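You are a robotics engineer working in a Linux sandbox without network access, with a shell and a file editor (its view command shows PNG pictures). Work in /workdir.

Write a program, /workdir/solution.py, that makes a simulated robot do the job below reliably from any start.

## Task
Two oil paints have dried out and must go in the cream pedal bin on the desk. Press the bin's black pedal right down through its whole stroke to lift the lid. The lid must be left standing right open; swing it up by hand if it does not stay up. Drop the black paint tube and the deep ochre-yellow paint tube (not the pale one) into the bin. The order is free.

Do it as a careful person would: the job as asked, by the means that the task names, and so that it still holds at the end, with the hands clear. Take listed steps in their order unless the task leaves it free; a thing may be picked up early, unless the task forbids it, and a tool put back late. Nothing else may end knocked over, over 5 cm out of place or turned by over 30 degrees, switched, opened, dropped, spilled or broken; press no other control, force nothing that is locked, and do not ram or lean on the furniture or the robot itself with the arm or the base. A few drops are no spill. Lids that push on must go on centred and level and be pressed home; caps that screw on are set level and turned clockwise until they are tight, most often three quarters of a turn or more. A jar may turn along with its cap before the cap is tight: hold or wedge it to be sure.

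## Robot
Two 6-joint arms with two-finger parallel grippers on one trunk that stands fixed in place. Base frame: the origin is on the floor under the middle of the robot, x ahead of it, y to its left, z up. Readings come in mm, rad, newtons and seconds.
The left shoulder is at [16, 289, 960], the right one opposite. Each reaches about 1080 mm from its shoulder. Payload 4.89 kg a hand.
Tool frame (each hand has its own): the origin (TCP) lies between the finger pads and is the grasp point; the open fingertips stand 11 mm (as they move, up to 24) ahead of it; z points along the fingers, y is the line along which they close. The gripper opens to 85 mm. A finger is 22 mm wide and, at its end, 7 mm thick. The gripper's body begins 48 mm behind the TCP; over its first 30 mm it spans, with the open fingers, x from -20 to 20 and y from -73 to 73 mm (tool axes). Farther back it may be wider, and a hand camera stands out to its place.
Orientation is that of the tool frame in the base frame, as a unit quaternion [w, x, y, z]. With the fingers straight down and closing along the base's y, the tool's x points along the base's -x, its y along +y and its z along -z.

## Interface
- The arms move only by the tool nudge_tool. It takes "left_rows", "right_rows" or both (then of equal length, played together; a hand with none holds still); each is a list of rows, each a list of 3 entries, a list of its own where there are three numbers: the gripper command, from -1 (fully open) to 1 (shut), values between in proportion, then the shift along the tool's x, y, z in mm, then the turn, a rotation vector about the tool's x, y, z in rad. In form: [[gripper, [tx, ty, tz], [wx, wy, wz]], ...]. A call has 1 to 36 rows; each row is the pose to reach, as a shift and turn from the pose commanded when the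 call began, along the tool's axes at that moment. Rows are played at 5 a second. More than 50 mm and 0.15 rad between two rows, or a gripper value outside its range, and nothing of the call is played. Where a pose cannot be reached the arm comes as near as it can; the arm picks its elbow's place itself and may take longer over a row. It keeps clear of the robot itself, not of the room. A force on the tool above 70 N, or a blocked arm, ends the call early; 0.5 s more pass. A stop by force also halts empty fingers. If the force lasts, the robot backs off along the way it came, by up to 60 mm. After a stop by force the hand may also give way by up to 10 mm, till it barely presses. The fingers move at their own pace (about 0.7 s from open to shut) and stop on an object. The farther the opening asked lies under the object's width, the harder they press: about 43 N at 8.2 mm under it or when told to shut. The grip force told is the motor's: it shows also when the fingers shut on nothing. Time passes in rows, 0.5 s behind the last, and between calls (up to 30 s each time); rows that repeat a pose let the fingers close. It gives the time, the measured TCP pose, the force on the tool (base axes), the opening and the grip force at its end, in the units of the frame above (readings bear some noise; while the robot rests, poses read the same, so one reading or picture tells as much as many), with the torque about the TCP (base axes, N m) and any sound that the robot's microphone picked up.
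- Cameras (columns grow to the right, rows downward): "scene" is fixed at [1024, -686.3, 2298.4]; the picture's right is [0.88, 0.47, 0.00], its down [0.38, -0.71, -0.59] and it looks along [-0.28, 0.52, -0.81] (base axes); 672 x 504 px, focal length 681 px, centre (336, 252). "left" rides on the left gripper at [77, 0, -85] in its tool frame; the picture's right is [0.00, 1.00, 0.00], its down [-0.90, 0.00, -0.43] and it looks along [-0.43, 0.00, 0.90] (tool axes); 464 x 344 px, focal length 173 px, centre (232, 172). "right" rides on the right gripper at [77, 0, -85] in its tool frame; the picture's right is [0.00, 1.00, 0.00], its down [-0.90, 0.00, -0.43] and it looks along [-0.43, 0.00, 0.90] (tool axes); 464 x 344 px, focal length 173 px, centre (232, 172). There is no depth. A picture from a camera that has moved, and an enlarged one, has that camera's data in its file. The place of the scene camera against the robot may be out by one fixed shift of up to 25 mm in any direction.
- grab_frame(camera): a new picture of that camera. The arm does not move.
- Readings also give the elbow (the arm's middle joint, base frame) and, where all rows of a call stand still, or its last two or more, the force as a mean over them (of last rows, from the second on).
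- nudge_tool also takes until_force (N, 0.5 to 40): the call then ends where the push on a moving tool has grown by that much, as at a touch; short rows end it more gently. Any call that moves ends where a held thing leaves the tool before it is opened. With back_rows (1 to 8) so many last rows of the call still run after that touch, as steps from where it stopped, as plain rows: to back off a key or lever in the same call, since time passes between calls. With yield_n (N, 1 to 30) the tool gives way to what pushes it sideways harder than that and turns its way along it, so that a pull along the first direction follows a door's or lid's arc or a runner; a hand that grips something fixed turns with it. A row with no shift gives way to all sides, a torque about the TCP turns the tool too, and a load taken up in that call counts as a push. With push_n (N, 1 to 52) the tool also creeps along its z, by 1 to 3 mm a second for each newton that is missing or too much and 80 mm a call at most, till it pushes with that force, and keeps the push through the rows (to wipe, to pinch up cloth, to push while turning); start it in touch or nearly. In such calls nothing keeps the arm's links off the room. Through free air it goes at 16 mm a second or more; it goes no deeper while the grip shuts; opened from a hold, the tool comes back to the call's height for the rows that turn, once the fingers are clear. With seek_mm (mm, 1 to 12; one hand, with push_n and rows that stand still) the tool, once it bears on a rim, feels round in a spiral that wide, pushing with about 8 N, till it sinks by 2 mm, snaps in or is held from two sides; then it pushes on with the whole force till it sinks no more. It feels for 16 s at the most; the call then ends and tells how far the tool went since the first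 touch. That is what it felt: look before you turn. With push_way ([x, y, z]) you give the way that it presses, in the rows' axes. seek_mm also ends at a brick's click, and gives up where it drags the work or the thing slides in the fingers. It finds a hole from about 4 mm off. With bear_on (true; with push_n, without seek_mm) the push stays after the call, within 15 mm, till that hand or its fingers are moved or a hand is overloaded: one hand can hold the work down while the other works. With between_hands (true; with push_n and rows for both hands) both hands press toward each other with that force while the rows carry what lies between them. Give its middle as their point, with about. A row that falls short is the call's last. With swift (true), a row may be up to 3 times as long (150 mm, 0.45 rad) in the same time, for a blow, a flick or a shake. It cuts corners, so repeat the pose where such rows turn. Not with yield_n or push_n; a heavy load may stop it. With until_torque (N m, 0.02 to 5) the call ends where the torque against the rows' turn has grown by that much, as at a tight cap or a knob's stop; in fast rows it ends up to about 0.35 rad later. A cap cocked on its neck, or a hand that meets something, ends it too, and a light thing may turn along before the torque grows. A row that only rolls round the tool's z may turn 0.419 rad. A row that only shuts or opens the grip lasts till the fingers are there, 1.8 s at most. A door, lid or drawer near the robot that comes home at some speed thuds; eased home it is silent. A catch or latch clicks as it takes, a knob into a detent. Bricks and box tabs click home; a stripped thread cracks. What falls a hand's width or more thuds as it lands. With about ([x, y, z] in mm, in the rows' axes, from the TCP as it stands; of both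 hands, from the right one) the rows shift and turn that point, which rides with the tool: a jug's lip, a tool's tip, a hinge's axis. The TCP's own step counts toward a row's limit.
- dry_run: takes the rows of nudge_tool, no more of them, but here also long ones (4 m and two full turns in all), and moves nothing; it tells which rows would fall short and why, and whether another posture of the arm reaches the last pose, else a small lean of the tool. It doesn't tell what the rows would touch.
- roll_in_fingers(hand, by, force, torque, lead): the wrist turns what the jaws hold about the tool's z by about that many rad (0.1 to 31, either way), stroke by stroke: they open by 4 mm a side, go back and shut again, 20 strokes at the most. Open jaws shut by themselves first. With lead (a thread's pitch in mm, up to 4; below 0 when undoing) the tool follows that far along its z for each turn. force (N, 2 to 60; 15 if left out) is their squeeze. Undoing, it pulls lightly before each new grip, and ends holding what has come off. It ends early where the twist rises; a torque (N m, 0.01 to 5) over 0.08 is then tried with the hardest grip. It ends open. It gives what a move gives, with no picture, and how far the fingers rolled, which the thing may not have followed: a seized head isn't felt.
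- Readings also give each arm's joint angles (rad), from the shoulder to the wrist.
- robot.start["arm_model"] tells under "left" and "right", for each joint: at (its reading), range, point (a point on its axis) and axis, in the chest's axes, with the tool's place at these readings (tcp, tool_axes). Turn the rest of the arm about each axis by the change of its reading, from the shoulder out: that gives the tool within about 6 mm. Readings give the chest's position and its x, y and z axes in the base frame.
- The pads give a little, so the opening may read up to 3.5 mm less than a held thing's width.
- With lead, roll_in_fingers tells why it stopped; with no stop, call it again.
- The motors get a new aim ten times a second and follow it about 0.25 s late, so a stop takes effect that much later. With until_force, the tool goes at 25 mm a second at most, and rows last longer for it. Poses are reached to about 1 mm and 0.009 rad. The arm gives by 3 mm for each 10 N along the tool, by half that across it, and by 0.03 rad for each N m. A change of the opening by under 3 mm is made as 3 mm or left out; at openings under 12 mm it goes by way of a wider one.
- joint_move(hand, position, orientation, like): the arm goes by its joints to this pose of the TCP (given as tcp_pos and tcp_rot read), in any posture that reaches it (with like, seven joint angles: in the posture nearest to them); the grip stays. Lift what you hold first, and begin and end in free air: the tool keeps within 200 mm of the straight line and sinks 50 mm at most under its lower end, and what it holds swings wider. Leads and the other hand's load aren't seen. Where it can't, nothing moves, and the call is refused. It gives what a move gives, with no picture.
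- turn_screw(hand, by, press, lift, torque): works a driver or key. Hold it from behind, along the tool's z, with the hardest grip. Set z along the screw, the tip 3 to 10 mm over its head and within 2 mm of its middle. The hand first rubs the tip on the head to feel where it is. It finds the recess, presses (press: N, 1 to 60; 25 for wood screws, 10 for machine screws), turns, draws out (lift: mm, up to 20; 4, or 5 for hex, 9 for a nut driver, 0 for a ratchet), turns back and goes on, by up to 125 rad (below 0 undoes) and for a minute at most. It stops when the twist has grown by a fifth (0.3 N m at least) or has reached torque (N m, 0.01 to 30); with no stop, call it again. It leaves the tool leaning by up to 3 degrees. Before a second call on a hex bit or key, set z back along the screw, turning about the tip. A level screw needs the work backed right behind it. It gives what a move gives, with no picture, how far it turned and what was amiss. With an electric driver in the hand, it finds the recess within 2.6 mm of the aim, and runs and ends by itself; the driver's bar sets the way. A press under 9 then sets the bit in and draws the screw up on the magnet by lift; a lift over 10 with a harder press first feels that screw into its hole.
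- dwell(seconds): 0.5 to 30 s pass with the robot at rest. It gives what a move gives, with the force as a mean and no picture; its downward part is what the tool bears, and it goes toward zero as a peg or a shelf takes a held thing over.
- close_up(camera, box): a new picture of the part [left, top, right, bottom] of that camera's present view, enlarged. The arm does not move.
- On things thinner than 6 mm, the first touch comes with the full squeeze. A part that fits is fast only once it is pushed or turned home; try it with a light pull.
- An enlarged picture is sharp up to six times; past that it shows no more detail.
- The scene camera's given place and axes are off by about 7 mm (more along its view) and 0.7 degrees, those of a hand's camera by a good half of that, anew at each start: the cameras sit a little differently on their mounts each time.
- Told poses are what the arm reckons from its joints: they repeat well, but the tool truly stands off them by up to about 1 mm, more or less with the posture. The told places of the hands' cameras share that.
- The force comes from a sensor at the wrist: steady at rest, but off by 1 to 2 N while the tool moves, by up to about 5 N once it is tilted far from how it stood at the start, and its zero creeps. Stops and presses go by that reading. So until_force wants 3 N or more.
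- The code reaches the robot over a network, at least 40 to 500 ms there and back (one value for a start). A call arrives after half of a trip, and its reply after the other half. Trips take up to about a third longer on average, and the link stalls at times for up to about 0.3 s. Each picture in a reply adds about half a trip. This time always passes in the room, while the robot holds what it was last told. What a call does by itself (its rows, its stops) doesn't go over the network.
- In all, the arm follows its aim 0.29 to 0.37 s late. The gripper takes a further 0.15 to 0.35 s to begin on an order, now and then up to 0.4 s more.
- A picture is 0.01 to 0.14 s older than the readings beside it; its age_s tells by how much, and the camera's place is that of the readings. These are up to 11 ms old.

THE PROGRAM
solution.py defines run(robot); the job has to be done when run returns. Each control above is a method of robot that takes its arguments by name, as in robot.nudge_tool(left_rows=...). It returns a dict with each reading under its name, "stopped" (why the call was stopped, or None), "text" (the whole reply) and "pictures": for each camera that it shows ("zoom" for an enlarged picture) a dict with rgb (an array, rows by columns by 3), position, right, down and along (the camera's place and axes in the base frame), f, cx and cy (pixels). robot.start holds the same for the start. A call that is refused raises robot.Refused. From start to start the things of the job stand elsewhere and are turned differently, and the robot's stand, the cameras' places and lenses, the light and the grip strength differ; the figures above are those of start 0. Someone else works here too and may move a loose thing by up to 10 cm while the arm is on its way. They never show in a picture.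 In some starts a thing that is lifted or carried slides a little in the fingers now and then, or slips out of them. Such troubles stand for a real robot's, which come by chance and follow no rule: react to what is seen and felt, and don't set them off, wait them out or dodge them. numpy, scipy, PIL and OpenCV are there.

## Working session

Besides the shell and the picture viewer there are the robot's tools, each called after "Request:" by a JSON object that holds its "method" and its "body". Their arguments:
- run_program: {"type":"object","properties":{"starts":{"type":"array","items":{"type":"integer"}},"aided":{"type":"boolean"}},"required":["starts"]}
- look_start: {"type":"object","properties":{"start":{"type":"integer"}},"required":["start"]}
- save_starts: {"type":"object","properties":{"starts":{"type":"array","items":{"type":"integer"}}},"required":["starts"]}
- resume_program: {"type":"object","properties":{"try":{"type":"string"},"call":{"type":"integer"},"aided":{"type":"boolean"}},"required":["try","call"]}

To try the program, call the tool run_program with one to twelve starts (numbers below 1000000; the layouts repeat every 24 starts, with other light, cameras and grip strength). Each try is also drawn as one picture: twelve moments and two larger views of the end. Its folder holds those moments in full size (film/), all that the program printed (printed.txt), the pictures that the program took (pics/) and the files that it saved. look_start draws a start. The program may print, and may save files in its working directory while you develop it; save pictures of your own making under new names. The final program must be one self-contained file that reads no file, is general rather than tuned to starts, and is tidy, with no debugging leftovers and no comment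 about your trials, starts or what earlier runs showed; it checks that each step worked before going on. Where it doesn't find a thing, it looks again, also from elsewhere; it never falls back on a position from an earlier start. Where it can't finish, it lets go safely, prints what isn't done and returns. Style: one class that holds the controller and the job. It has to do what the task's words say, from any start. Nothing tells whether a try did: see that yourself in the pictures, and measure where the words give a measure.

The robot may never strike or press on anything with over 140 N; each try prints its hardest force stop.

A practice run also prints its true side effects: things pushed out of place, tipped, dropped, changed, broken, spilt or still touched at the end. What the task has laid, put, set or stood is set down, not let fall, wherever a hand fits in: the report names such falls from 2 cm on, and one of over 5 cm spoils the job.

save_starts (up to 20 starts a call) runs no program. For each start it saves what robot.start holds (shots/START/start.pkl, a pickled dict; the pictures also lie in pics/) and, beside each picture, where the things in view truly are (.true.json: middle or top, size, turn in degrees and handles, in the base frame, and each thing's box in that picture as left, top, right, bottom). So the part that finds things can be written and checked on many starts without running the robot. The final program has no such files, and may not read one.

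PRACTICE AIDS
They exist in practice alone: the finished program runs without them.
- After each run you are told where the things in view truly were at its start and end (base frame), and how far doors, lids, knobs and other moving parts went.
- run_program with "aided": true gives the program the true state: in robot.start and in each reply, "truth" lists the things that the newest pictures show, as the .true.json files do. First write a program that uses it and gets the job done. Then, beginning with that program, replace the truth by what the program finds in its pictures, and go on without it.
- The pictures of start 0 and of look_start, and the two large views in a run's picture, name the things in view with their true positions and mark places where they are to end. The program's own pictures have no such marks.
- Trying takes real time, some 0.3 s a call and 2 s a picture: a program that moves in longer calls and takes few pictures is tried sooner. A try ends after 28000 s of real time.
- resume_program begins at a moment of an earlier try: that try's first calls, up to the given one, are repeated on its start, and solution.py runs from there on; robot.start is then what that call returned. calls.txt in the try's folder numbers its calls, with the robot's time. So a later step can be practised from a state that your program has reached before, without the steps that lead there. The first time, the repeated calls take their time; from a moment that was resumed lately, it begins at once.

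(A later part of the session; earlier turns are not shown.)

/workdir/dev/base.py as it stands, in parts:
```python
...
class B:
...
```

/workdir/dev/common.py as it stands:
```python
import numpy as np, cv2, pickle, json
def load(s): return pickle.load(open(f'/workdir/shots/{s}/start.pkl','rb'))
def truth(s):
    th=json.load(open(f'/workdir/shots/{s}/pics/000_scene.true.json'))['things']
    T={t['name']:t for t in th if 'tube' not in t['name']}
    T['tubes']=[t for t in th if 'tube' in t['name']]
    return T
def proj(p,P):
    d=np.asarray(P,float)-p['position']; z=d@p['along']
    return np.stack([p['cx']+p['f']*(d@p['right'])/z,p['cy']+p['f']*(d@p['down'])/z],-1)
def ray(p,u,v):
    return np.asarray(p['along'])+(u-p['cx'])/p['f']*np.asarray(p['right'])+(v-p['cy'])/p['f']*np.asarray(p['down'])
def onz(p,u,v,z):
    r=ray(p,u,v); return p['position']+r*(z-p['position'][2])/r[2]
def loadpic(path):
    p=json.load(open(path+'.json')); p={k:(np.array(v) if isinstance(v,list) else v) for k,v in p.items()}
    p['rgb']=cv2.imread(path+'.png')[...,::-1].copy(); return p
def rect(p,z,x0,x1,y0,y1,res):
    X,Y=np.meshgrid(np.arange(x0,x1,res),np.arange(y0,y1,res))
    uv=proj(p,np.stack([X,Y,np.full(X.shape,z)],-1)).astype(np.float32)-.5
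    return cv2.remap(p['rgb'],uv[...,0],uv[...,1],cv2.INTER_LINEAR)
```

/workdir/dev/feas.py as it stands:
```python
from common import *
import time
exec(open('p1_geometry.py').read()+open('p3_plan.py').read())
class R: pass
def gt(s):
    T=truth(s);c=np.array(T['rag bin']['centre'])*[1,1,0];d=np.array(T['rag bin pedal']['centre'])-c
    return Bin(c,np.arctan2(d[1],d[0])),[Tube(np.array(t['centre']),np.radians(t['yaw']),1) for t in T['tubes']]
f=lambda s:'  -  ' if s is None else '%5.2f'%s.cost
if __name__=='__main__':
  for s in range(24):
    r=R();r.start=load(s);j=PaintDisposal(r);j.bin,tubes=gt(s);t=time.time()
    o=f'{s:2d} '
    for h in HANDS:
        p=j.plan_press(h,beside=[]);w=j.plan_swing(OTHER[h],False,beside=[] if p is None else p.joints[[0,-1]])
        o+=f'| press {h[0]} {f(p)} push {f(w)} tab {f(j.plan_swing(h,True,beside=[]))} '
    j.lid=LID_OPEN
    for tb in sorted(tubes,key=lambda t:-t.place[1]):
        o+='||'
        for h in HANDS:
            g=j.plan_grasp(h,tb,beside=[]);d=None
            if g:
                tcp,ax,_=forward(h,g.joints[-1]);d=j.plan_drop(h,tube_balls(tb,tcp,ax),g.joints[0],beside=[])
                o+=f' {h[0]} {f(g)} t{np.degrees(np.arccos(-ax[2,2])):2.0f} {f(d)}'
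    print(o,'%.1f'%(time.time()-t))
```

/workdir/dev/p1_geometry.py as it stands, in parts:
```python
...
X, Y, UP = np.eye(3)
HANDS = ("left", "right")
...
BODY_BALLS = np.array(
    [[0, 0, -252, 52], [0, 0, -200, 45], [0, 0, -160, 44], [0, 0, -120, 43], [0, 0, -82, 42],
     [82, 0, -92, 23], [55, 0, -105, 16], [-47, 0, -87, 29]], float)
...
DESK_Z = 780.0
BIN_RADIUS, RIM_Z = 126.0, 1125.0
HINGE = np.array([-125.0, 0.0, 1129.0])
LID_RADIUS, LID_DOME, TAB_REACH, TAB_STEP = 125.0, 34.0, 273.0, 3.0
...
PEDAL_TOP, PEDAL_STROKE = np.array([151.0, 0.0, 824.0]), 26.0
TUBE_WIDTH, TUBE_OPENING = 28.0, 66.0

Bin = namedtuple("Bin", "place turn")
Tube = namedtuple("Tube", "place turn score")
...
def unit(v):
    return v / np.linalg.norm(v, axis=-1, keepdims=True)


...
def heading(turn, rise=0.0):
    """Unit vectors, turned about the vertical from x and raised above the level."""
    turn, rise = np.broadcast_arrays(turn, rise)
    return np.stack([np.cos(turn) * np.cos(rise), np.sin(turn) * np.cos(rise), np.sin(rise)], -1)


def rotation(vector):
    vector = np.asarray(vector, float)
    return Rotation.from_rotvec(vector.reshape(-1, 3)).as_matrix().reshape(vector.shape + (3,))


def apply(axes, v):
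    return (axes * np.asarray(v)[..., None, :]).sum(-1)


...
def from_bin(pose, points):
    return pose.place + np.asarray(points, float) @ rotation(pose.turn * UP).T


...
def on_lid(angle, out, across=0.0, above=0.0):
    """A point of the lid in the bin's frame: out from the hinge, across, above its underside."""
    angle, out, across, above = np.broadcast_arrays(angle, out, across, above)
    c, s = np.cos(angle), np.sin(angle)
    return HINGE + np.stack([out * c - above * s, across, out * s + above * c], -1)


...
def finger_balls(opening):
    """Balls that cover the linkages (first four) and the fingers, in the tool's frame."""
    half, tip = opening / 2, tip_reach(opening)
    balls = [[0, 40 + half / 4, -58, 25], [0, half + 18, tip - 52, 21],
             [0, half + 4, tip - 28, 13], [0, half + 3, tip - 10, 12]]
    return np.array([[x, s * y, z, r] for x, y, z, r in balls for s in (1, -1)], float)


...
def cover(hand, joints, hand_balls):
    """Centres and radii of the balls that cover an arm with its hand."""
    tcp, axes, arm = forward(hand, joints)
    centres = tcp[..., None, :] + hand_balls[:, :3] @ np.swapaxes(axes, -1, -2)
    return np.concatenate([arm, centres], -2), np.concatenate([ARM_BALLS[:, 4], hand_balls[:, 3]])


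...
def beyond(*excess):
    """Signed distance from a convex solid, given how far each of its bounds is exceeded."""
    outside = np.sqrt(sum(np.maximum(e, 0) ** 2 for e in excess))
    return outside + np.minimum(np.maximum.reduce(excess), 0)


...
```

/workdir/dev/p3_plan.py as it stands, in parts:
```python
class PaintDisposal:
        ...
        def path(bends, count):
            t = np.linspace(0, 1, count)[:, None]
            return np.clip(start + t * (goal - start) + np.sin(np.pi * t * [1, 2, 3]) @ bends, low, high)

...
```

Request:
{"method": "save_starts", "body": {"starts": [44,45,46,47,48,49,50,51,52,53,54,55,56,57,58,59,60,61,62,63]}}

```text
shots/44: start.pkl, pics/000_scene.true.json, pics/000_right.true.json, pics/000_left.true.json
shots/45: start.pkl, pics/000_scene.true.json, pics/000_right.true.json, pics/000_left.true.json
shots/46: start.pkl, pics/000_scene.true.json, pics/000_right.true.json, pics/000_left.true.json
shots/47: start.pkl, pics/000_scene.true.json, pics/000_right.true.json, pics/000_left.true.json
shots/48: start.pkl, pics/000_scene.true.json, pics/000_right.true.json, pics/000_left.true.json
shots/49: start.pkl, pics/000_scene.true.json, pics/000_right.true.json, pics/000_left.true.json
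shots/50: start.pkl, pics/000_scene.true.json, pics/000_right.true.json, pics/000_left.true.json
shots/51: start.pkl, pics/000_scene.true.json, pics/000_right.true.json, pics/000_left.true.json
shots/52: start.pkl, pics/000_scene.true.json, pics/000_right.true.json, pics/000_left.true.json
shots/53: start.pkl, pics/000_scene.true.json, pics/000_right.true.json, pics/000_left.true.json
shots/54: start.pkl, pics/000_scene.true.json, pics/000_right.true.json, pics/000_left.true.json
shots/55: start.pkl, pics/000_scene.true.json, pics/000_right.true.json, pics/000_left.true.json
shots/56: start.pkl, pics/000_scene.true.json, pics/000_right.true.json, pics/000_left.true.json
shots/57: start.pkl, pics/000_scene.true.json, pics/000_right.true.json, pics/000_left.true.json
shots/58: start.pkl, pics/000_scene.true.json, pics/000_right.true.json, pics/000_left.true.json
shots/59: start.pkl, pics/000_scene.true.json, pics/000_right.true.json, pics/000_left.true.json
shots/60: start.pkl, pics/000_scene.true.json, pics/000_right.true.json, pics/000_left.true.json
shots/61: start.pkl, pics/000_scene.true.json, pics/000_right.true.json, pics/000_left.true.json
shots/62: start.pkl, pics/000_scene.true.json, pics/000_right.true.json, pics/000_left.true.json
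shots/63: start.pkl, pics/000_scene.true.json, pics/000_right.true.json, pics/000_left.true.json
```

```bash
cd /workdir/dev; cat > meas2.py <<'E'
from common import *
# heights of the dark rings, read along the bin's wall that faces the camera
for path,z0,z1,r in(('006_start0/pics/007_right',770,815,126),('006_start0/pics/003_zoom',770,815,126),('003_start0/pics/002_zoom',765,820,126),('003_start0/pics/002_zoom',1095,1150,126)):
    p=loadpic('/workdir/runs/'+path);c=np.array([810,50,0.]);d=(p['position']-c);a0=np.arctan2(d[1],d[0])
    for da in((-.2,0.,.2) if '003_zoom' not in path else (-.9,.35)):
        a=a0+da;z=np.arange(z0,z1,2.);P=c+r*np.array([np.cos(a),np.sin(a),0])+z[:,None]*[0,0,1]
        uv=proj(p,P).astype(np.float32)-.5
        print(path[-10:],z0,cv2.remap(p['rgb'][...,1].copy(),uv[None,:,0],uv[None,:,1],cv2.INTER_LINEAR)[0].tolist())
im=load(2)['pictures']['scene']['rgb'][90:160,10:103];im2=load(9)['pictures']['scene']['rgb'][190:260,0:93]
cv2.imwrite('v.png',cv2.resize(np.hstack([im,im2]),None,fx=5,fy=5,interpolation=cv2.INTER_CUBIC)[...,::-1])
E
python3 meas2.py
```

```text
/007_right 770 [135, 131, 123, 115, 110, 101, 90, 78, 73, 59, 30, 33, 35, 35, 35, 36, 36, 37, 37, 40, 57, 50, 90]
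/007_right 770 [117, 114, 112, 106, 101, 96, 90, 82, 78, 62, 30, 32, 31, 33, 36, 36, 36, 35, 34, 39, 54, 46, 113]
/007_right 770 [103, 100, 95, 91, 89, 84, 77, 71, 67, 47, 24, 25, 27, 29, 28, 27, 27, 29, 29, 31, 40, 34, 83]
s/003_zoom 770 [112, 113, 113, 110, 103, 102, 102, 99, 104, 106, 96, 90, 88, 84, 83, 86, 84, 81, 78, 74, 62, 45, 39]
s/003_zoom 770 [116, 116, 116, 111, 108, 105, 98, 93, 88, 79, 75, 49, 46, 46, 48, 48, 46, 46, 48, 48, 45, 45, 61]
s/002_zoom 765 [109, 106, 97, 95, 90, 84, 82, 84, 84, 74, 47, 45, 44, 44, 47, 49, 50, 45, 44, 40, 62, 89, 87, 71, 50, 215, 212, 206]
s/002_zoom 765 [85, 83, 81, 81, 85, 56, 49, 47, 46, 48, 50, 50, 48, 47, 47, 43, 43, 56, 56, 41, 105, 177, 193, 187, 191, 194, 195, 198]
s/002_zoom 765 [75, 54, 46, 46, 48, 47, 46, 46, 48, 49, 48, 44, 40, 46, 40, 25, 97, 169, 187, 183, 186, 189, 191, 189, 192, 194, 194, 194]
s/002_zoom 1095 [217, 214, 214, 215, 211, 210, 210, 210, 212, 214, 209, 212, 218, 229, 40, 51, 51, 46, 211, 221, 213, 206, 219, 235, 226, 226, 225, 227]
s/002_zoom 1095 [203, 204, 206, 201, 201, 203, 199, 196, 197, 203, 86, 43, 46, 39, 111, 222, 204, 204, 202, 207, 209, 212, 211, 210, 208, 212, 211, 212]
s/002_zoom 1095 [200, 199, 196, 195, 196, 202, 170, 42, 46, 47, 25, 173, 204, 202, 202, 202, 204, 208, 204, 204, 202, 201, 201, 205, 204, 206, 207, 208]
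```

View /workdir/dev/v.png

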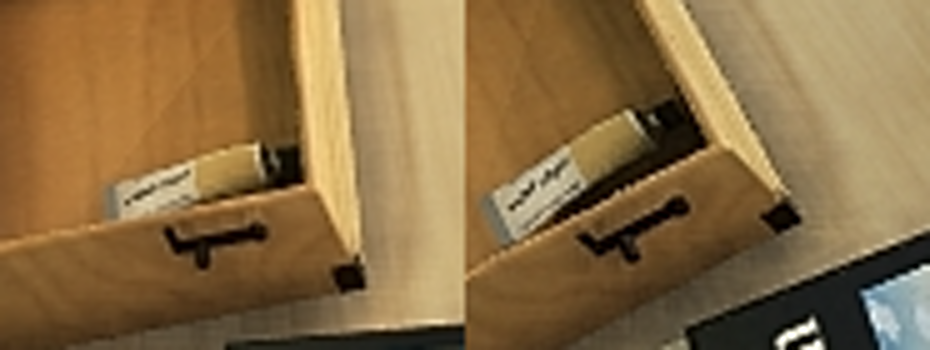

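```bash
cd /workdir/dev; cat > p2_vision.py <<'E'


# -------------------------------------------------------------------- pictures

def project(picture, points):
    """Pixel columns and rows of points; far outside the picture for those behind the camera."""
    local = (points - picture["position"]) @ np.array([picture[k] for k in ("right", "down", "along")]).T
    pixels = picture["f"] * local[..., :2] / np.maximum(local[..., 2:], 1) + [picture["cx"], picture["cy"]]
    return np.where(local[..., 2:] > 1, pixels - 0.5, -1e4)


def read(picture, image, points):
    """The values of image at the pixels of points; NaN outside it."""
    pixels = project(picture, points).reshape(-1, 2).astype(np.float32)
    grid = np.resize(pixels, (len(pixels) // 1024 + 1, 1024, 2))
    values = cv2.remap(image, grid, None, cv2.INTER_LINEAR, borderValue=(np.nan,) * 4)
    return values.reshape((-1,) + image.shape[2:])[:len(pixels)].reshape(points.shape[:-1] + image.shape[2:])


def log_colours(picture):
    """The logarithms of a picture's colours, with NaN where the robot hides the view."""
    colours = np.log(picture["rgb"].astype(np.float32) + 10)
    colours[picture["hidden"]] = np.nan
    return colours


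def ball_mask(picture, centres, radii):
    """The pixels that these balls cover."""
    mask = np.zeros(picture["rgb"].shape[:2], np.uint8)
    around = np.linspace(0, 2 * np.pi, 20, endpoint=False)[:, None]
    for centre, radius in zip(centres, radii):
        sight = centre - picture["position"]
        if sight @ picture["along"] > 1.2 * radius:
            first = unit(np.cross(sight, picture["down"]))
            rim = centre + radius * (np.cos(around) * first + np.sin(around) * np.cross(unit(sight), first))
            cv2.fillConvexPoly(mask, project(picture, rim).astype(np.int32), 1)
    return mask > 0


def hull_mask(picture, points):
    """The pixels that the convex hull of these points covers."""
    mask = np.zeros(picture["rgb"].shape[:2], np.uint8)
    pixels = project(picture, points)
    pixels = pixels[(pixels != -1e4).all(-1)]
    if len(pixels) > 2:
        cv2.fillConvexPoly(mask, cv2.convexHull(pixels.astype(np.int32)), 1)
    return mask > 0


def ramp(value, low, high):
    return np.clip((value - low) / (high - low), 0, 1)


def grid(*axes):
    return np.stack(np.meshgrid(*axes, indexing="ij"), -1).reshape(-1, len(axes))


def span(reach, step):
    return np.arange(-round(reach / step), round(reach / step) + 1) * float(step)


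def mean_seen(values, least):
    """The mean of the values that are not NaN, made up with zeros to a share of least."""
    return np.nansum(values, -1) / np.maximum(np.isfinite(values).sum(-1), least * values.shape[-1])


# -------------------------------------------------------------------- finding the bin

def ring_score(picture, light, dark, places, margin):
    """How well bins at these places fit the black rim and foot that border the cream wall."""
    sight = picture["position"] - places
    facing = np.arccos(np.minimum(BIN_RADIUS / np.hypot(sight[:, :1], sight[:, 1:2]), 1))
    turns = np.arctan2(sight[:, 1:2], sight[:, :1]) + facing * np.linspace(-0.9, 0.9, 21)
    wall = places[:, None] + WALL_RADIUS * heading(turns)
    scores = []
    for edge, way in ((WALL_TOP, 1), (WALL_FOOT, -1)):
        black = read(picture, dark, wall + (edge + way * min(margin, 5)) * UP)
        cream = read(picture, light, wall + (edge - way * margin) * UP)
        scores.append(mean_seen(np.tanh(np.maximum(cream - black, 0) / 0.7), 0.6))
    return np.sqrt(scores[0] * scores[1])


def locate_bin(picture, near=None, reach=130, free_height=False):
    """The place of the bin and a score up to 1; it is sought all over, unless near is given."""
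    grey = log_colours(picture)[..., 1].copy()
    if near is None:
        places = grid(np.arange(250, 1200, 9.0), np.arange(-950, 950, 9.0), [0.0])
    else:
        places = near + grid(span(reach, 7), span(reach, 7), [0.0])
    distance = np.linalg.norm(places.mean(0) + RIM_Z * UP - picture["position"])
    size = 2 * max(1, round(6 * picture["f"] / distance)) + 1
    darkest = cv2.erode(grey, np.ones((size, size), np.uint8))
    rough = ring_score(picture, grey, darkest, places, 24)
    smooth = cv2.GaussianBlur(grey, (0, 0), max(0.5, 1.2 * picture["f"] / distance))
    found = []
    for _ in range(4):
        place = places[rough.argmax()]
        rough[np.linalg.norm(places - place, axis=1) < 40] = 0
        sight = unit(picture["position"] - place - (DESK_Z + RIM_Z) / 2 * UP)
        for reach, step, margin in ((21, 3, 6), (4, 1, 3.5)):
            depths = span(3 * reach, 4 * step) if free_height else [0.0]
            trials = place + grid(span(reach, step), span(reach, step), depths) @ [X, Y, sight]
            scores = ring_score(picture, smooth, smooth, trials, margin)
            place = trials[scores.argmax()]
        found.append((place, scores.max()))
    return max(found, key=lambda item: item[1])


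def plate_outline(near, far, half_width, margin):
    """Points (along, across) just inside and just outside the three free sides of a plate."""
    along, across = np.linspace(near, far - 8, 4), np.linspace(-0.75, 0.75, 7) * half_width
    return [np.array([(a, s * (half_width + m)) for a in along for s in (1, -1)]
                     + [(far + m, a) for a in across]) for m in (-margin, margin + 1)]


def behind_bin(picture, place, points):
    """Whether the body of a bin at place hides these points from the camera."""
    way = unit(picture["position"] - points)
    probes = points[..., None, :] + way[..., None, :] * np.arange(10, 420, 15.0)[:, None] - place
    return ((np.hypot(probes[..., 0], probes[..., 1]) < WALL_RADIUS) & (probes[..., 2] < RIM_Z + 20)).any(-1)


def locate_pedal(picture, place, lid_shut=True):
    """The way the bin at place is turned, by its black pedal, tab and hinge; and a score."""
    grey = cv2.GaussianBlur(log_colours(picture)[..., 1], (0, 0), 0.7)
    turns = np.radians(np.arange(-180, 180, 0.5))
    axes = rotation(turns[:, None] * UP)[:, None]
    parts = [[np.column_stack([p, np.full(len(p), 820.0)]) for p in plate_outline(140, 174, 47, 6)]]
    if lid_shut:
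        parts.append([on_lid(0, *p.T, 6) for p in plate_outline(256, TAB_REACH, 37, 5)])
    inside, outside = (place + apply(axes, np.vstack(side)) for side in zip(*parts))
    contrast = np.tanh((read(picture, grey, outside) - read(picture, grey, inside)) / 0.6)
    contrast[behind_bin(picture, place, inside)] = np.nan
    scores = mean_seen(contrast - 0.2, 0.7)
    return turns[scores.argmax()], scores.max()


def lid_scores(picture, pose, angles):
    """How well a lid at each of these angles fits the edges and the black tab in a picture."""
    colours = cv2.GaussianBlur(log_colours(picture), (0, 0), 0.7)
    around = np.linspace(-2.4, 2.4, 48)
    rim = from_bin(pose, on_lid(angles[:, None], LID_RADIUS * (1 + np.cos(around)), LID_RADIUS * np.sin(around)))
    outward = unit(np.cross(np.gradient(rim, axis=1), rim - picture["position"]))
    step = np.linalg.norm(read(picture, colours, rim + 4 * outward) - read(picture, colours, rim - 4 * outward), axis=-1)
    across = np.linspace(-30, 30, 7)
    tab, dome = (read(picture, colours[..., 1].copy(), from_bin(pose, on_lid(angles[:, None], out, across, 6)))
                 for out in (TAB_REACH - 10, TAB_REACH - 75))
    return mean_seen(np.tanh(step / 0.35), 0.6) + 0.4 * mean_seen(np.tanh((dome - tab) / 0.8), 0.6)


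def bin_mask(picture, pose, lid):
    """The pixels that the bin, its lid and its pedal cover."""
    ring = heading(np.linspace(0, 2 * np.pi, 24))
    body = np.vstack([134 * ring + z * UP for z in (DESK_Z, RIM_Z + 10)])
    disc = np.vstack([on_lid(lid, LID_RADIUS + r * ring[:, 0], r * ring[:, 1], above)
                      for r, above in ((132, -4), (110, LID_DOME))])
    tab = on_lid(lid, *grid([240, TAB_REACH + 8], [-45, 45], [-3, 14]).T)
    pedal = grid([120, 182], [-55, 55], [805, 828])
    return np.any([hull_mask(picture, from_bin(pose, part)) for part in (body, disc, tab, pedal)], 0)


# -------------------------------------------------------------------- finding the tubes

def tube_templates(turn, cell):
    """Weights of a tube's colour band, label, cap and surroundings, seen from above."""
    offsets = span(78, cell)
    x, y = np.meshgrid(offsets, offsets, indexing="ij")
    along, across = x * np.cos(turn) + y * np.sin(turn), abs(y * np.cos(turn) - x * np.sin(turn))
    side = across - np.interp(along, [-46, -40, 57], [7, 12.5, 18.5])
    outside = beyond(side, abs(along) - 58)
    parts = (beyond(side, abs(along + 21.5) - 18), beyond(side, abs(along - 25) - 27),
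             beyond(side + 1, abs(along + 52) - 5), abs(outside - 10) - 7)
    weights = [ramp(part, cell / 2, -cell / 2).astype(np.float32) for part in parts]
    return [w / w.sum() for w in weights]


def locate_tubes(picture, colour, middle, reach, cell, turns):
    """Tubes of this colour within reach (x, y) of middle, the likeliest first, scored up to 1."""
    xs, ys = (m + span(r + 80, cell) for m, r in zip(middle, reach))
    places = grid(xs, ys, [TUBE_Z]).reshape(len(xs), len(ys), 3)
    pixels_per_cell = cell * picture["f"] / np.linalg.norm(places.mean((0, 1)) - picture["position"])
    smooth = cv2.GaussianBlur(log_colours(picture), (0, 0), max(0.3, 0.4 * pixels_per_cell))
    top = read(picture, smooth, places)
    seen = np.isfinite(top).all(-1)
    if seen.mean() < 0.02:
        return []
    top[~seen] = np.median(top[seen], axis=0)
    ground = cv2.medianBlur((top * 45).astype(np.uint8), 2 * round(62 / cell) + 1) / np.float32(45)
    red, green, blue = np.moveaxis(top - ground, -1, 0)
    white = ramp(blue - red, 0.05, 0.25) * ramp(green, -0.9, -0.45)
    ochre = ramp(red - blue, 0.3, 0.7) * ramp(red, -0.7, -0.4) * ramp(red - green, 0.6, 0.4)
    dark = ramp(green, -0.3, -0.85) * ramp(red - blue, 0.5, 0.2)
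    bare = ramp(abs(red - blue), 0.35, 0.15) * ramp(abs(green), 0.7, 0.35)
    wood = ramp(ground[..., 0] - ground[..., 2], 0.08, 0.2)
    maps = [ochre if colour == "ochre" else dark, white, ramp(green, -0.2, -0.8), np.where(seen, bare, 0.8)]
    best, best_turn = np.zeros(seen.shape), np.zeros(seen.shape)
    for turn in turns:
        band, label, cap, around = (np.maximum(cv2.filter2D(m.astype(np.float32), -1, w), 0)
                                    for m, w in zip(maps, tube_templates(turn, cell)))
        score = wood * np.sqrt(band * label) * around ** 2 * (0.6 + 0.4 * cap)
        best_turn[score > best] = turn
        best = np.maximum(best, score)
    best[(abs(places[..., :2] - middle[:2]) > reach).any(-1)] = 0
    tubes = []
    for _ in range(3):
        peak = np.unravel_index(best.argmax(), best.shape)
        tubes.append(Tube(places[peak], best_turn[peak], best[peak]))
        best[np.linalg.norm(places - places[peak], axis=-1) < 80] = 0
    return tubes
E
python3 - <<'E'
s=open('p1_geometry.py').read()
s=s.replace("HINGE = np","WALL_RADIUS, WALL_FOOT, WALL_TOP = 124.0, 804.0, 1115.0\nHINGE = np")
s=s.replace("TUBE_WIDTH, TUBE_OPENING = 28.0, 66.0","TUBE_Z, TUBE_WIDTH, TUBE_OPENING = 789.0, 28.0, 66.0")
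open('p1_geometry.py','w').write(s)
E
cat > tv.py <<'E'
from feas import *
exec(open('p2_vision.py').read())
import sys
def prep(s):
    d=load(s);p=d['pictures']['scene'];m=np.zeros(p['rgb'].shape[:2],bool)
    for h in HANDS:
        c,r=cover(h,np.delete(d[h+'_joint angles'],2),np.vstack([BODY_BALLS,finger_balls(85)]));m|=ball_mask(p,c,r+8)
    p['hidden']=m;return p
if __name__=='__main__':
  for s in range(int(sys.argv[1]),int(sys.argv[2])):
    p=prep(s);B,tubes=gt(s);t=time.time()
    pl,sc=locate_bin(p,free_height=True);tn,ts=locate_pedal(p,pl);t1=time.time()-t
    o=f'{s:2d} bin {np.round(pl-B.place)} {sc:.2f} turn {np.degrees((tn-B.turn+np.pi)%(2*np.pi)-np.pi):6.1f} {ts:.2f}'
    A=np.radians(np.arange(0,97));ls=lid_scores(p,Bin(pl,B.turn),A);o+=f' lid {ls.argmax()} {ls.max():.2f}/{ls[20:].max():.2f}'
    p['position']=p['position']-(pl-B.place)
    p['hidden']=p['hidden']|bin_mask(p,B,0.)
    tubes=sorted(tubes,key=lambda t:-t.place[1])
    if s%24==9: tubes=tubes
    for c,T in zip(('black','ochre'),tubes):
        r=locate_tubes(p,c,np.array([720,0]),(430,850),4,np.radians(np.arange(0,360,15)))
        e=[np.linalg.norm((x.place-T.place)[:2]) for x in r]
        o+=f' | {c} '+' '.join(f'{x.score:.2f}'+(f'*({ee:.0f},{np.degrees((x.turn-T.turn+np.pi)%(2*np.pi)-np.pi):.0f})' if ee<40 else '') for x,ee in zip(r[:2],e))
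    print(o,'%.1f %.1f'%(t1,time.time()-t))
E
python3 tv.py 0 64
```

```text
 0 bin [ 14.  12. -24.] 0.69 turn    0.0 0.49 lid 4 1.08/0.46 | black 0.58*(10,2) 0.37 | ochre 0.71*(11,-3) 0.06 0.5 2.1
 1 bin [-10.  17.   0.] 0.38 turn    0.6 0.64 lid 2 1.09/0.45 | black 0.75*(3,-4) 0.32 | ochre 0.57*(2,7) 0.09 0.4 2.5
 2 bin [ 24. -18.   0.] 0.64 turn    0.0 0.57 lid 2 1.22/0.41 | black 0.71*(2,-5) 0.34 | ochre 0.62*(2,-4) 0.13 0.3 2.2
 3 bin [-8.  2.  0.] 0.48 turn    0.1 0.43 lid 1 1.17/0.51 | black 0.74*(7,4) 0.30 | ochre 0.54*(12,9) 0.07 0.4 2.5
 4 bin [ 2. 13. -6.] 0.60 turn    2.1 0.61 lid 0 0.95/0.42 | black 0.43*(8,4) 0.43 | ochre 0.58*(9,5) 0.08 0.4 2.0
 5 bin [ 4. 24. 12.] 0.69 turn -109.6 0.09 lid 2 1.14/0.61 | black 0.71*(3,2) 0.39 | ochre 0.61*(3,3) 0.13 0.3 2.0
 6 bin [-10.  15.   0.] 0.61 turn   -1.7 0.71 lid 2 1.18/0.32 | black 0.40*(15,9) 0.35 | ochre 0.41*(9,2) 0.11 0.3 1.9
 7 bin [  1. -44. -13.] 0.45 turn    0.8 0.60 lid 2 0.98/0.44 | black 0.75*(8,3) 0.35 | ochre 0.09 0.08 0.3 1.9
 8 bin [11. -8.  6.] 0.70 turn   -3.4 0.22 lid 2 1.16/0.60 | black 0.72*(8,-8) 0.36 | ochre 0.68*(3,7) 0.15 0.4 2.4
 9 bin [ -9. -17. -34.] 0.34 turn    1.3 0.66 lid 2 0.87/0.39 | black 0.76*(10,-3) 0.37 | ochre 0.63*(25,7) 0.14 0.4 2.5
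10 bin [  2. -15.   7.] 0.76 turn    2.1 0.63 lid 2 1.19/0.42 | black 0.68*(4,-1) 0.36 | ochre 0.65*(12,3) 0.07 0.4 2.5
11 bin [-20.  21.   6.] 0.60 turn   -0.5 0.62 lid 1 1.29/1.07 | black 0.67*(14,-6) 0.29 | ochre 0.58*(8,-2) 0.20 0.4 2.5
12 bin [  4. -25.  -7.] 0.62 turn   -1.4 0.66 lid 2 1.23/0.85 | black 0.75*(6,5) 0.33 | ochre 0.23*(15,-16) 0.12 0.4 2.4
13 bin [-18.  12. -10.] 0.75 turn    1.8 0.60 lid 1 1.24/0.62 | black 0.29 0.23 | ochre 0.56*(5,8) 0.12 0.4 2.4
14 bin [28. -3. 25.] 0.59 turn -179.4 0.14 lid 0 1.00/0.67 | black 0.37 0.27 | ochre 0.59*(5,-5) 0.08 0.4 2.4
15 bin [ 6. 22.  3.] 0.51 turn    1.2 0.70 lid 1 1.26/0.71 | black 0.39 0.28 | ochre 0.72*(6,1) 0.14 0.4 2.4
16 bin [-0. 20. 20.] 0.50 turn   -2.3 0.19 lid 1 1.08/0.56 | black 0.62*(6,-2) 0.36 | ochre 0.40*(4,6) 0.11 0.4 2.4
17 bin [-27. -10.   9.] 0.74 turn   -1.7 0.67 lid 2 1.09/0.61 | black 0.66*(4,-5) 0.46 | ochre 0.13 0.13 0.4 2.5
18 bin [ 19. -12.   9.] 0.57 turn   -0.0 0.55 lid 1 1.23/0.67 | black 0.51*(8,10) 0.28 | ochre 0.76*(4,1) 0.13 0.4 2.4
19 bin [-9. 14. 15.] 0.50 turn    0.1 0.66 lid 0 1.33/0.93 | black 0.86*(4,-3) 0.35 | ochre 0.71*(12,-6) 0.11 0.4 2.3
20 bin [  1. -16. -10.] 0.68 turn    0.2 0.68 lid 2 0.95/0.70 | black 0.74*(9,-1) 0.30 | ochre 0.25*(14,10) 0.09 0.4 2.0
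21 bin [-14.  11.   0.] 0.66 turn    0.3 0.66 lid 2 0.94/0.62 | black 0.23 0.14 | ochre 0.62*(7,5) 0.07 0.3 2.0
22 bin [ -2.  -7. -25.] 0.62 turn   -1.2 0.31 lid 4 1.06/0.72 | black 0.73*(4,-1) 0.37 | ochre 0.55*(19,-5) 0.19 0.3 2.0
23 bin [-20.  19. -51.] 0.32 turn   -2.5 0.26 lid 1 0.73/0.50 | black 0.64*(30,2) 0.29 | ochre 0.56*(8,-4) 0.09 0.3 1.8
24 bin [26. 17.  9.] 0.58 turn    2.5 0.33 lid 1 0.93/0.42 | black 0.61*(8,2) 0.37 | ochre 0.69*(5,-3) 0.06 0.3 1.9
25 bin [-24.  14. -11.] 0.34 turn    0.3 0.47 lid 3 1.19/0.57 | black 0.71*(3,-4) 0.32 | ochre 0.58*(4,7) 0.12 0.3 1.9
26 bin [-1. 15.  0.] 0.61 turn   -1.0 0.56 lid 3 1.20/0.58 | black 0.73*(4,-5) 0.33 | ochre 0.62*(2,-4) 0.15 0.3 2.3
27 bin [  1. -16.  13.] 0.71 turn   -2.3 0.59 lid 1 1.21/0.75 | black 0.73*(4,4) 0.31 | ochre 0.57*(7,-6) 0.11 0.4 2.3
28 bin [ 1. 30. -8.] 0.67 turn    1.1 0.39 lid 0 0.99/0.56 | black 0.34 0.33 | ochre 0.53*(1,5) 0.17 0.4 2.3
29 bin [-1. -5.  0.] 0.66 turn    0.9 0.52 lid 2 1.26/0.71 | black 0.44*(13,-13) 0.23 | ochre 0.64*(3,3) 0.07 0.4 2.3
30 bin [-11.  11.  11.] 0.53 turn   -1.7 0.72 lid 2 1.23/0.43 | black 0.58*(5,-6) 0.33 | ochre 0.28*(7,2) 0.16 0.4 2.3
31 bin [-8.  5. -6.] 0.71 turn   -2.2 0.74 lid 2 1.21/0.79 | black 0.77*(9,3) 0.30 | ochre 0.43*(6,0) 0.10 0.4 2.2
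32 bin [-5.  7. 28.] 0.49 turn   -1.4 0.05 lid 0 0.94/0.70 | black 0.76*(6,7) 0.41 | ochre 0.71*(15,7) 0.13 0.3 2.0
33 bin [  7.  -1. -11.] 0.48 turn   -0.7 0.68 lid 3 1.00/0.25 | black 0.71*(5,-3) 0.49 | ochre 0.58*(11,7) 0.23 0.4 2.4
34 bin [-8. 10.  0.] 0.75 turn    2.6 0.54 lid 1 1.25/0.47 | black 0.60*(13,-1) 0.33 | ochre 0.57*(2,3) 0.06 0.4 2.4
35 bin [-3.  3.  3.] 0.67 turn    0.5 0.74 lid 1 1.31/0.93 | black 0.68*(11,-6) 0.24 | ochre 0.52*(2,-2) 0.19 0.4 2.4
36 bin [ 3. -2. -3.] 0.55 turn   -0.4 0.48 lid 1 1.15/0.73 | black 0.76*(7,5) 0.35 | ochre 0.57*(1,-1) 0.12 0.4 2.4
37 bin [ 10.  17. -15.] 0.38 turn   12.3 0.08 lid 5 1.04/0.73 | black 0.68*(11,-2) 0.30 | ochre 0.58*(3,8) 0.19 0.3 1.8
38 bin [-2. 29.  3.] 0.37 turn    1.5 0.73 lid 0 1.32/0.67 | black 0.76*(6,2) 0.34 | ochre 0.09 0.08 0.3 1.8
39 bin [-22.  -6.   6.] 0.61 turn    1.2 0.46 lid 1 1.26/0.41 | black 0.38*(18,-12) 0.36 | ochre 0.65*(3,1) 0.06 0.3 2.0
40 bin [ 24. -18.   0.] 0.48 turn   -0.8 0.53 lid 2 1.15/0.76 | black 0.64*(10,-2) 0.30 | ochre 0.33*(11,-9) 0.07 0.3 2.3
41 bin [ 16. -35.   0.] 0.50 turn   -0.7 0.66 lid 1 1.15/0.70 | black 0.76*(1,-5) 0.38 | ochre 0.52*(14,-2) 0.21 0.3 1.8
42 bin [-9. 19. -6.] 0.62 turn    1.0 0.66 lid 0 1.24/0.65 | black 0.56*(6,10) 0.28 | ochre 0.82*(4,1) 0.09 0.3 1.8
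43 bin [ 16. -10.  13.] 0.53 turn   -2.2 0.57 lid 1 1.17/0.39 | black 0.76*(3,-3) 0.37 | ochre 0.09 0.08 0.3 1.9
44 bin [19. 10. 10.] 0.55 turn    2.2 0.67 lid 1 1.20/0.66 | black 0.33 0.28 | ochre 0.67*(9,-5) 0.11 0.3 1.9
45 bin [17. -8. 15.] 0.81 turn    1.8 0.59 lid 0 1.23/0.71 | black 0.39*(14,-12) 0.34 | ochre 0.68*(8,5) 0.11 0.3 2.0
46 bin [ -1. -15.   9.] 0.64 turn    0.3 0.65 lid 1 1.21/0.97 | black 0.76*(6,-1) 0.34 | ochre 0.78*(5,-5) 0.10 0.3 1.9
47 bin [22. 29.  3.] 0.57 turn    1.8 0.60 lid 0 1.08/0.72 | black 0.46*(14,1) 0.31 | ochre 0.71*(6,-4) 0.09 0.3 1.9
48 bin [11.  6. 15.] 0.65 turn    2.5 0.26 lid 0 1.20/0.58 | black 0.62*(7,2) 0.35 | ochre 0.64*(2,-3) 0.06 0.3 1.9
49 bin [ -3.  36. -10.] 0.71 turn    1.6 0.46 lid 2 1.04/0.69 | black 0.32 0.29 | ochre 0.60*(7,7) 0.14 0.3 1.9
50 bin [ 25. -39. -28.] 0.64 turn    1.5 0.59 lid 3 0.99/0.91 | black 0.78*(6,-5) 0.35 | ochre 0.56*(14,-4) 0.10 0.3 1.8
51 bin [-21.   9.  -3.] 0.56 turn   -2.3 0.57 lid 2 1.14/0.61 | black 0.71*(4,4) 0.32 | ochre 0.49*(5,-6) 0.08 0.3 2.0
52 bin [31. 17.  0.] 0.64 turn    2.1 0.35 lid 0 1.13/0.40 | black 0.27 0.24 | ochre 0.53*(1,5) 0.16 0.3 2.0
53 bin [  4. -17.   9.] 0.66 turn    1.9 0.41 lid 1 1.19/0.63 | black 0.32 0.26 | ochre 0.58*(3,3) 0.08 0.3 2.1
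54 bin [-30.   8.  -3.] 0.39 turn   -0.7 0.64 lid 1 1.01/0.73 | black 0.57*(8,-6) 0.38 | ochre 0.09 0.08 0.3 2.0
55 bin [25.  8. 17.] 0.53 turn   -2.7 0.46 lid 0 1.18/0.71 | black 0.76*(1,3) 0.28 | ochre 0.64*(8,0) 0.10 0.3 2.0
56 bin [22. 16.  6.] 0.68 turn -105.4 0.17 lid 2 1.16/0.72 | black 0.71*(6,7) 0.36 | ochre 0.45*(3,7) 0.15 0.4 2.5
57 bin [ 10. -17.  -7.] 0.37 turn   -0.7 0.68 lid 3 1.08/0.54 | black 0.81*(6,-3) 0.37 | ochre 0.64*(14,7) 0.10 0.4 2.5
58 bin [7. 4. 7.] 0.67 turn    0.6 0.35 lid 0 1.31/0.73 | black 0.67*(6,14) 0.37 | ochre 0.68*(4,3) 0.08 0.4 2.1
59 bin [ 4. -7. 13.] 0.62 turn    1.5 0.71 lid 2 1.19/0.93 | black 0.66*(13,-6) 0.24 | ochre 0.51*(2,13) 0.15 0.4 2.0
60 bin [ 3. -9.  7.] 0.60 turn    2.6 0.37 lid 0 1.18/0.43 | black 0.33 0.27 | ochre 0.66*(5,-1) 0.07 0.3 2.0
61 bin [ 9. 19. -7.] 0.56 turn    0.3 0.70 lid 1 1.23/0.88 | black 0.36 0.34 | ochre 0.64*(8,8) 0.13 0.3 2.1
62 bin [ -4. -24.  -7.] 0.38 turn    0.0 0.71 lid 3 1.13/0.68 | black 0.70*(1,2) 0.31 | ochre 0.55*(10,-5) 0.07 0.5 2.6
63 bin [  0. -15.   2.] 0.83 turn   -2.3 0.67 lid 1 0.95/0.80 | black 0.60*(7,3) 0.28 | ochre 0.11 0.07*(35,-179) 0.3 2.0
```

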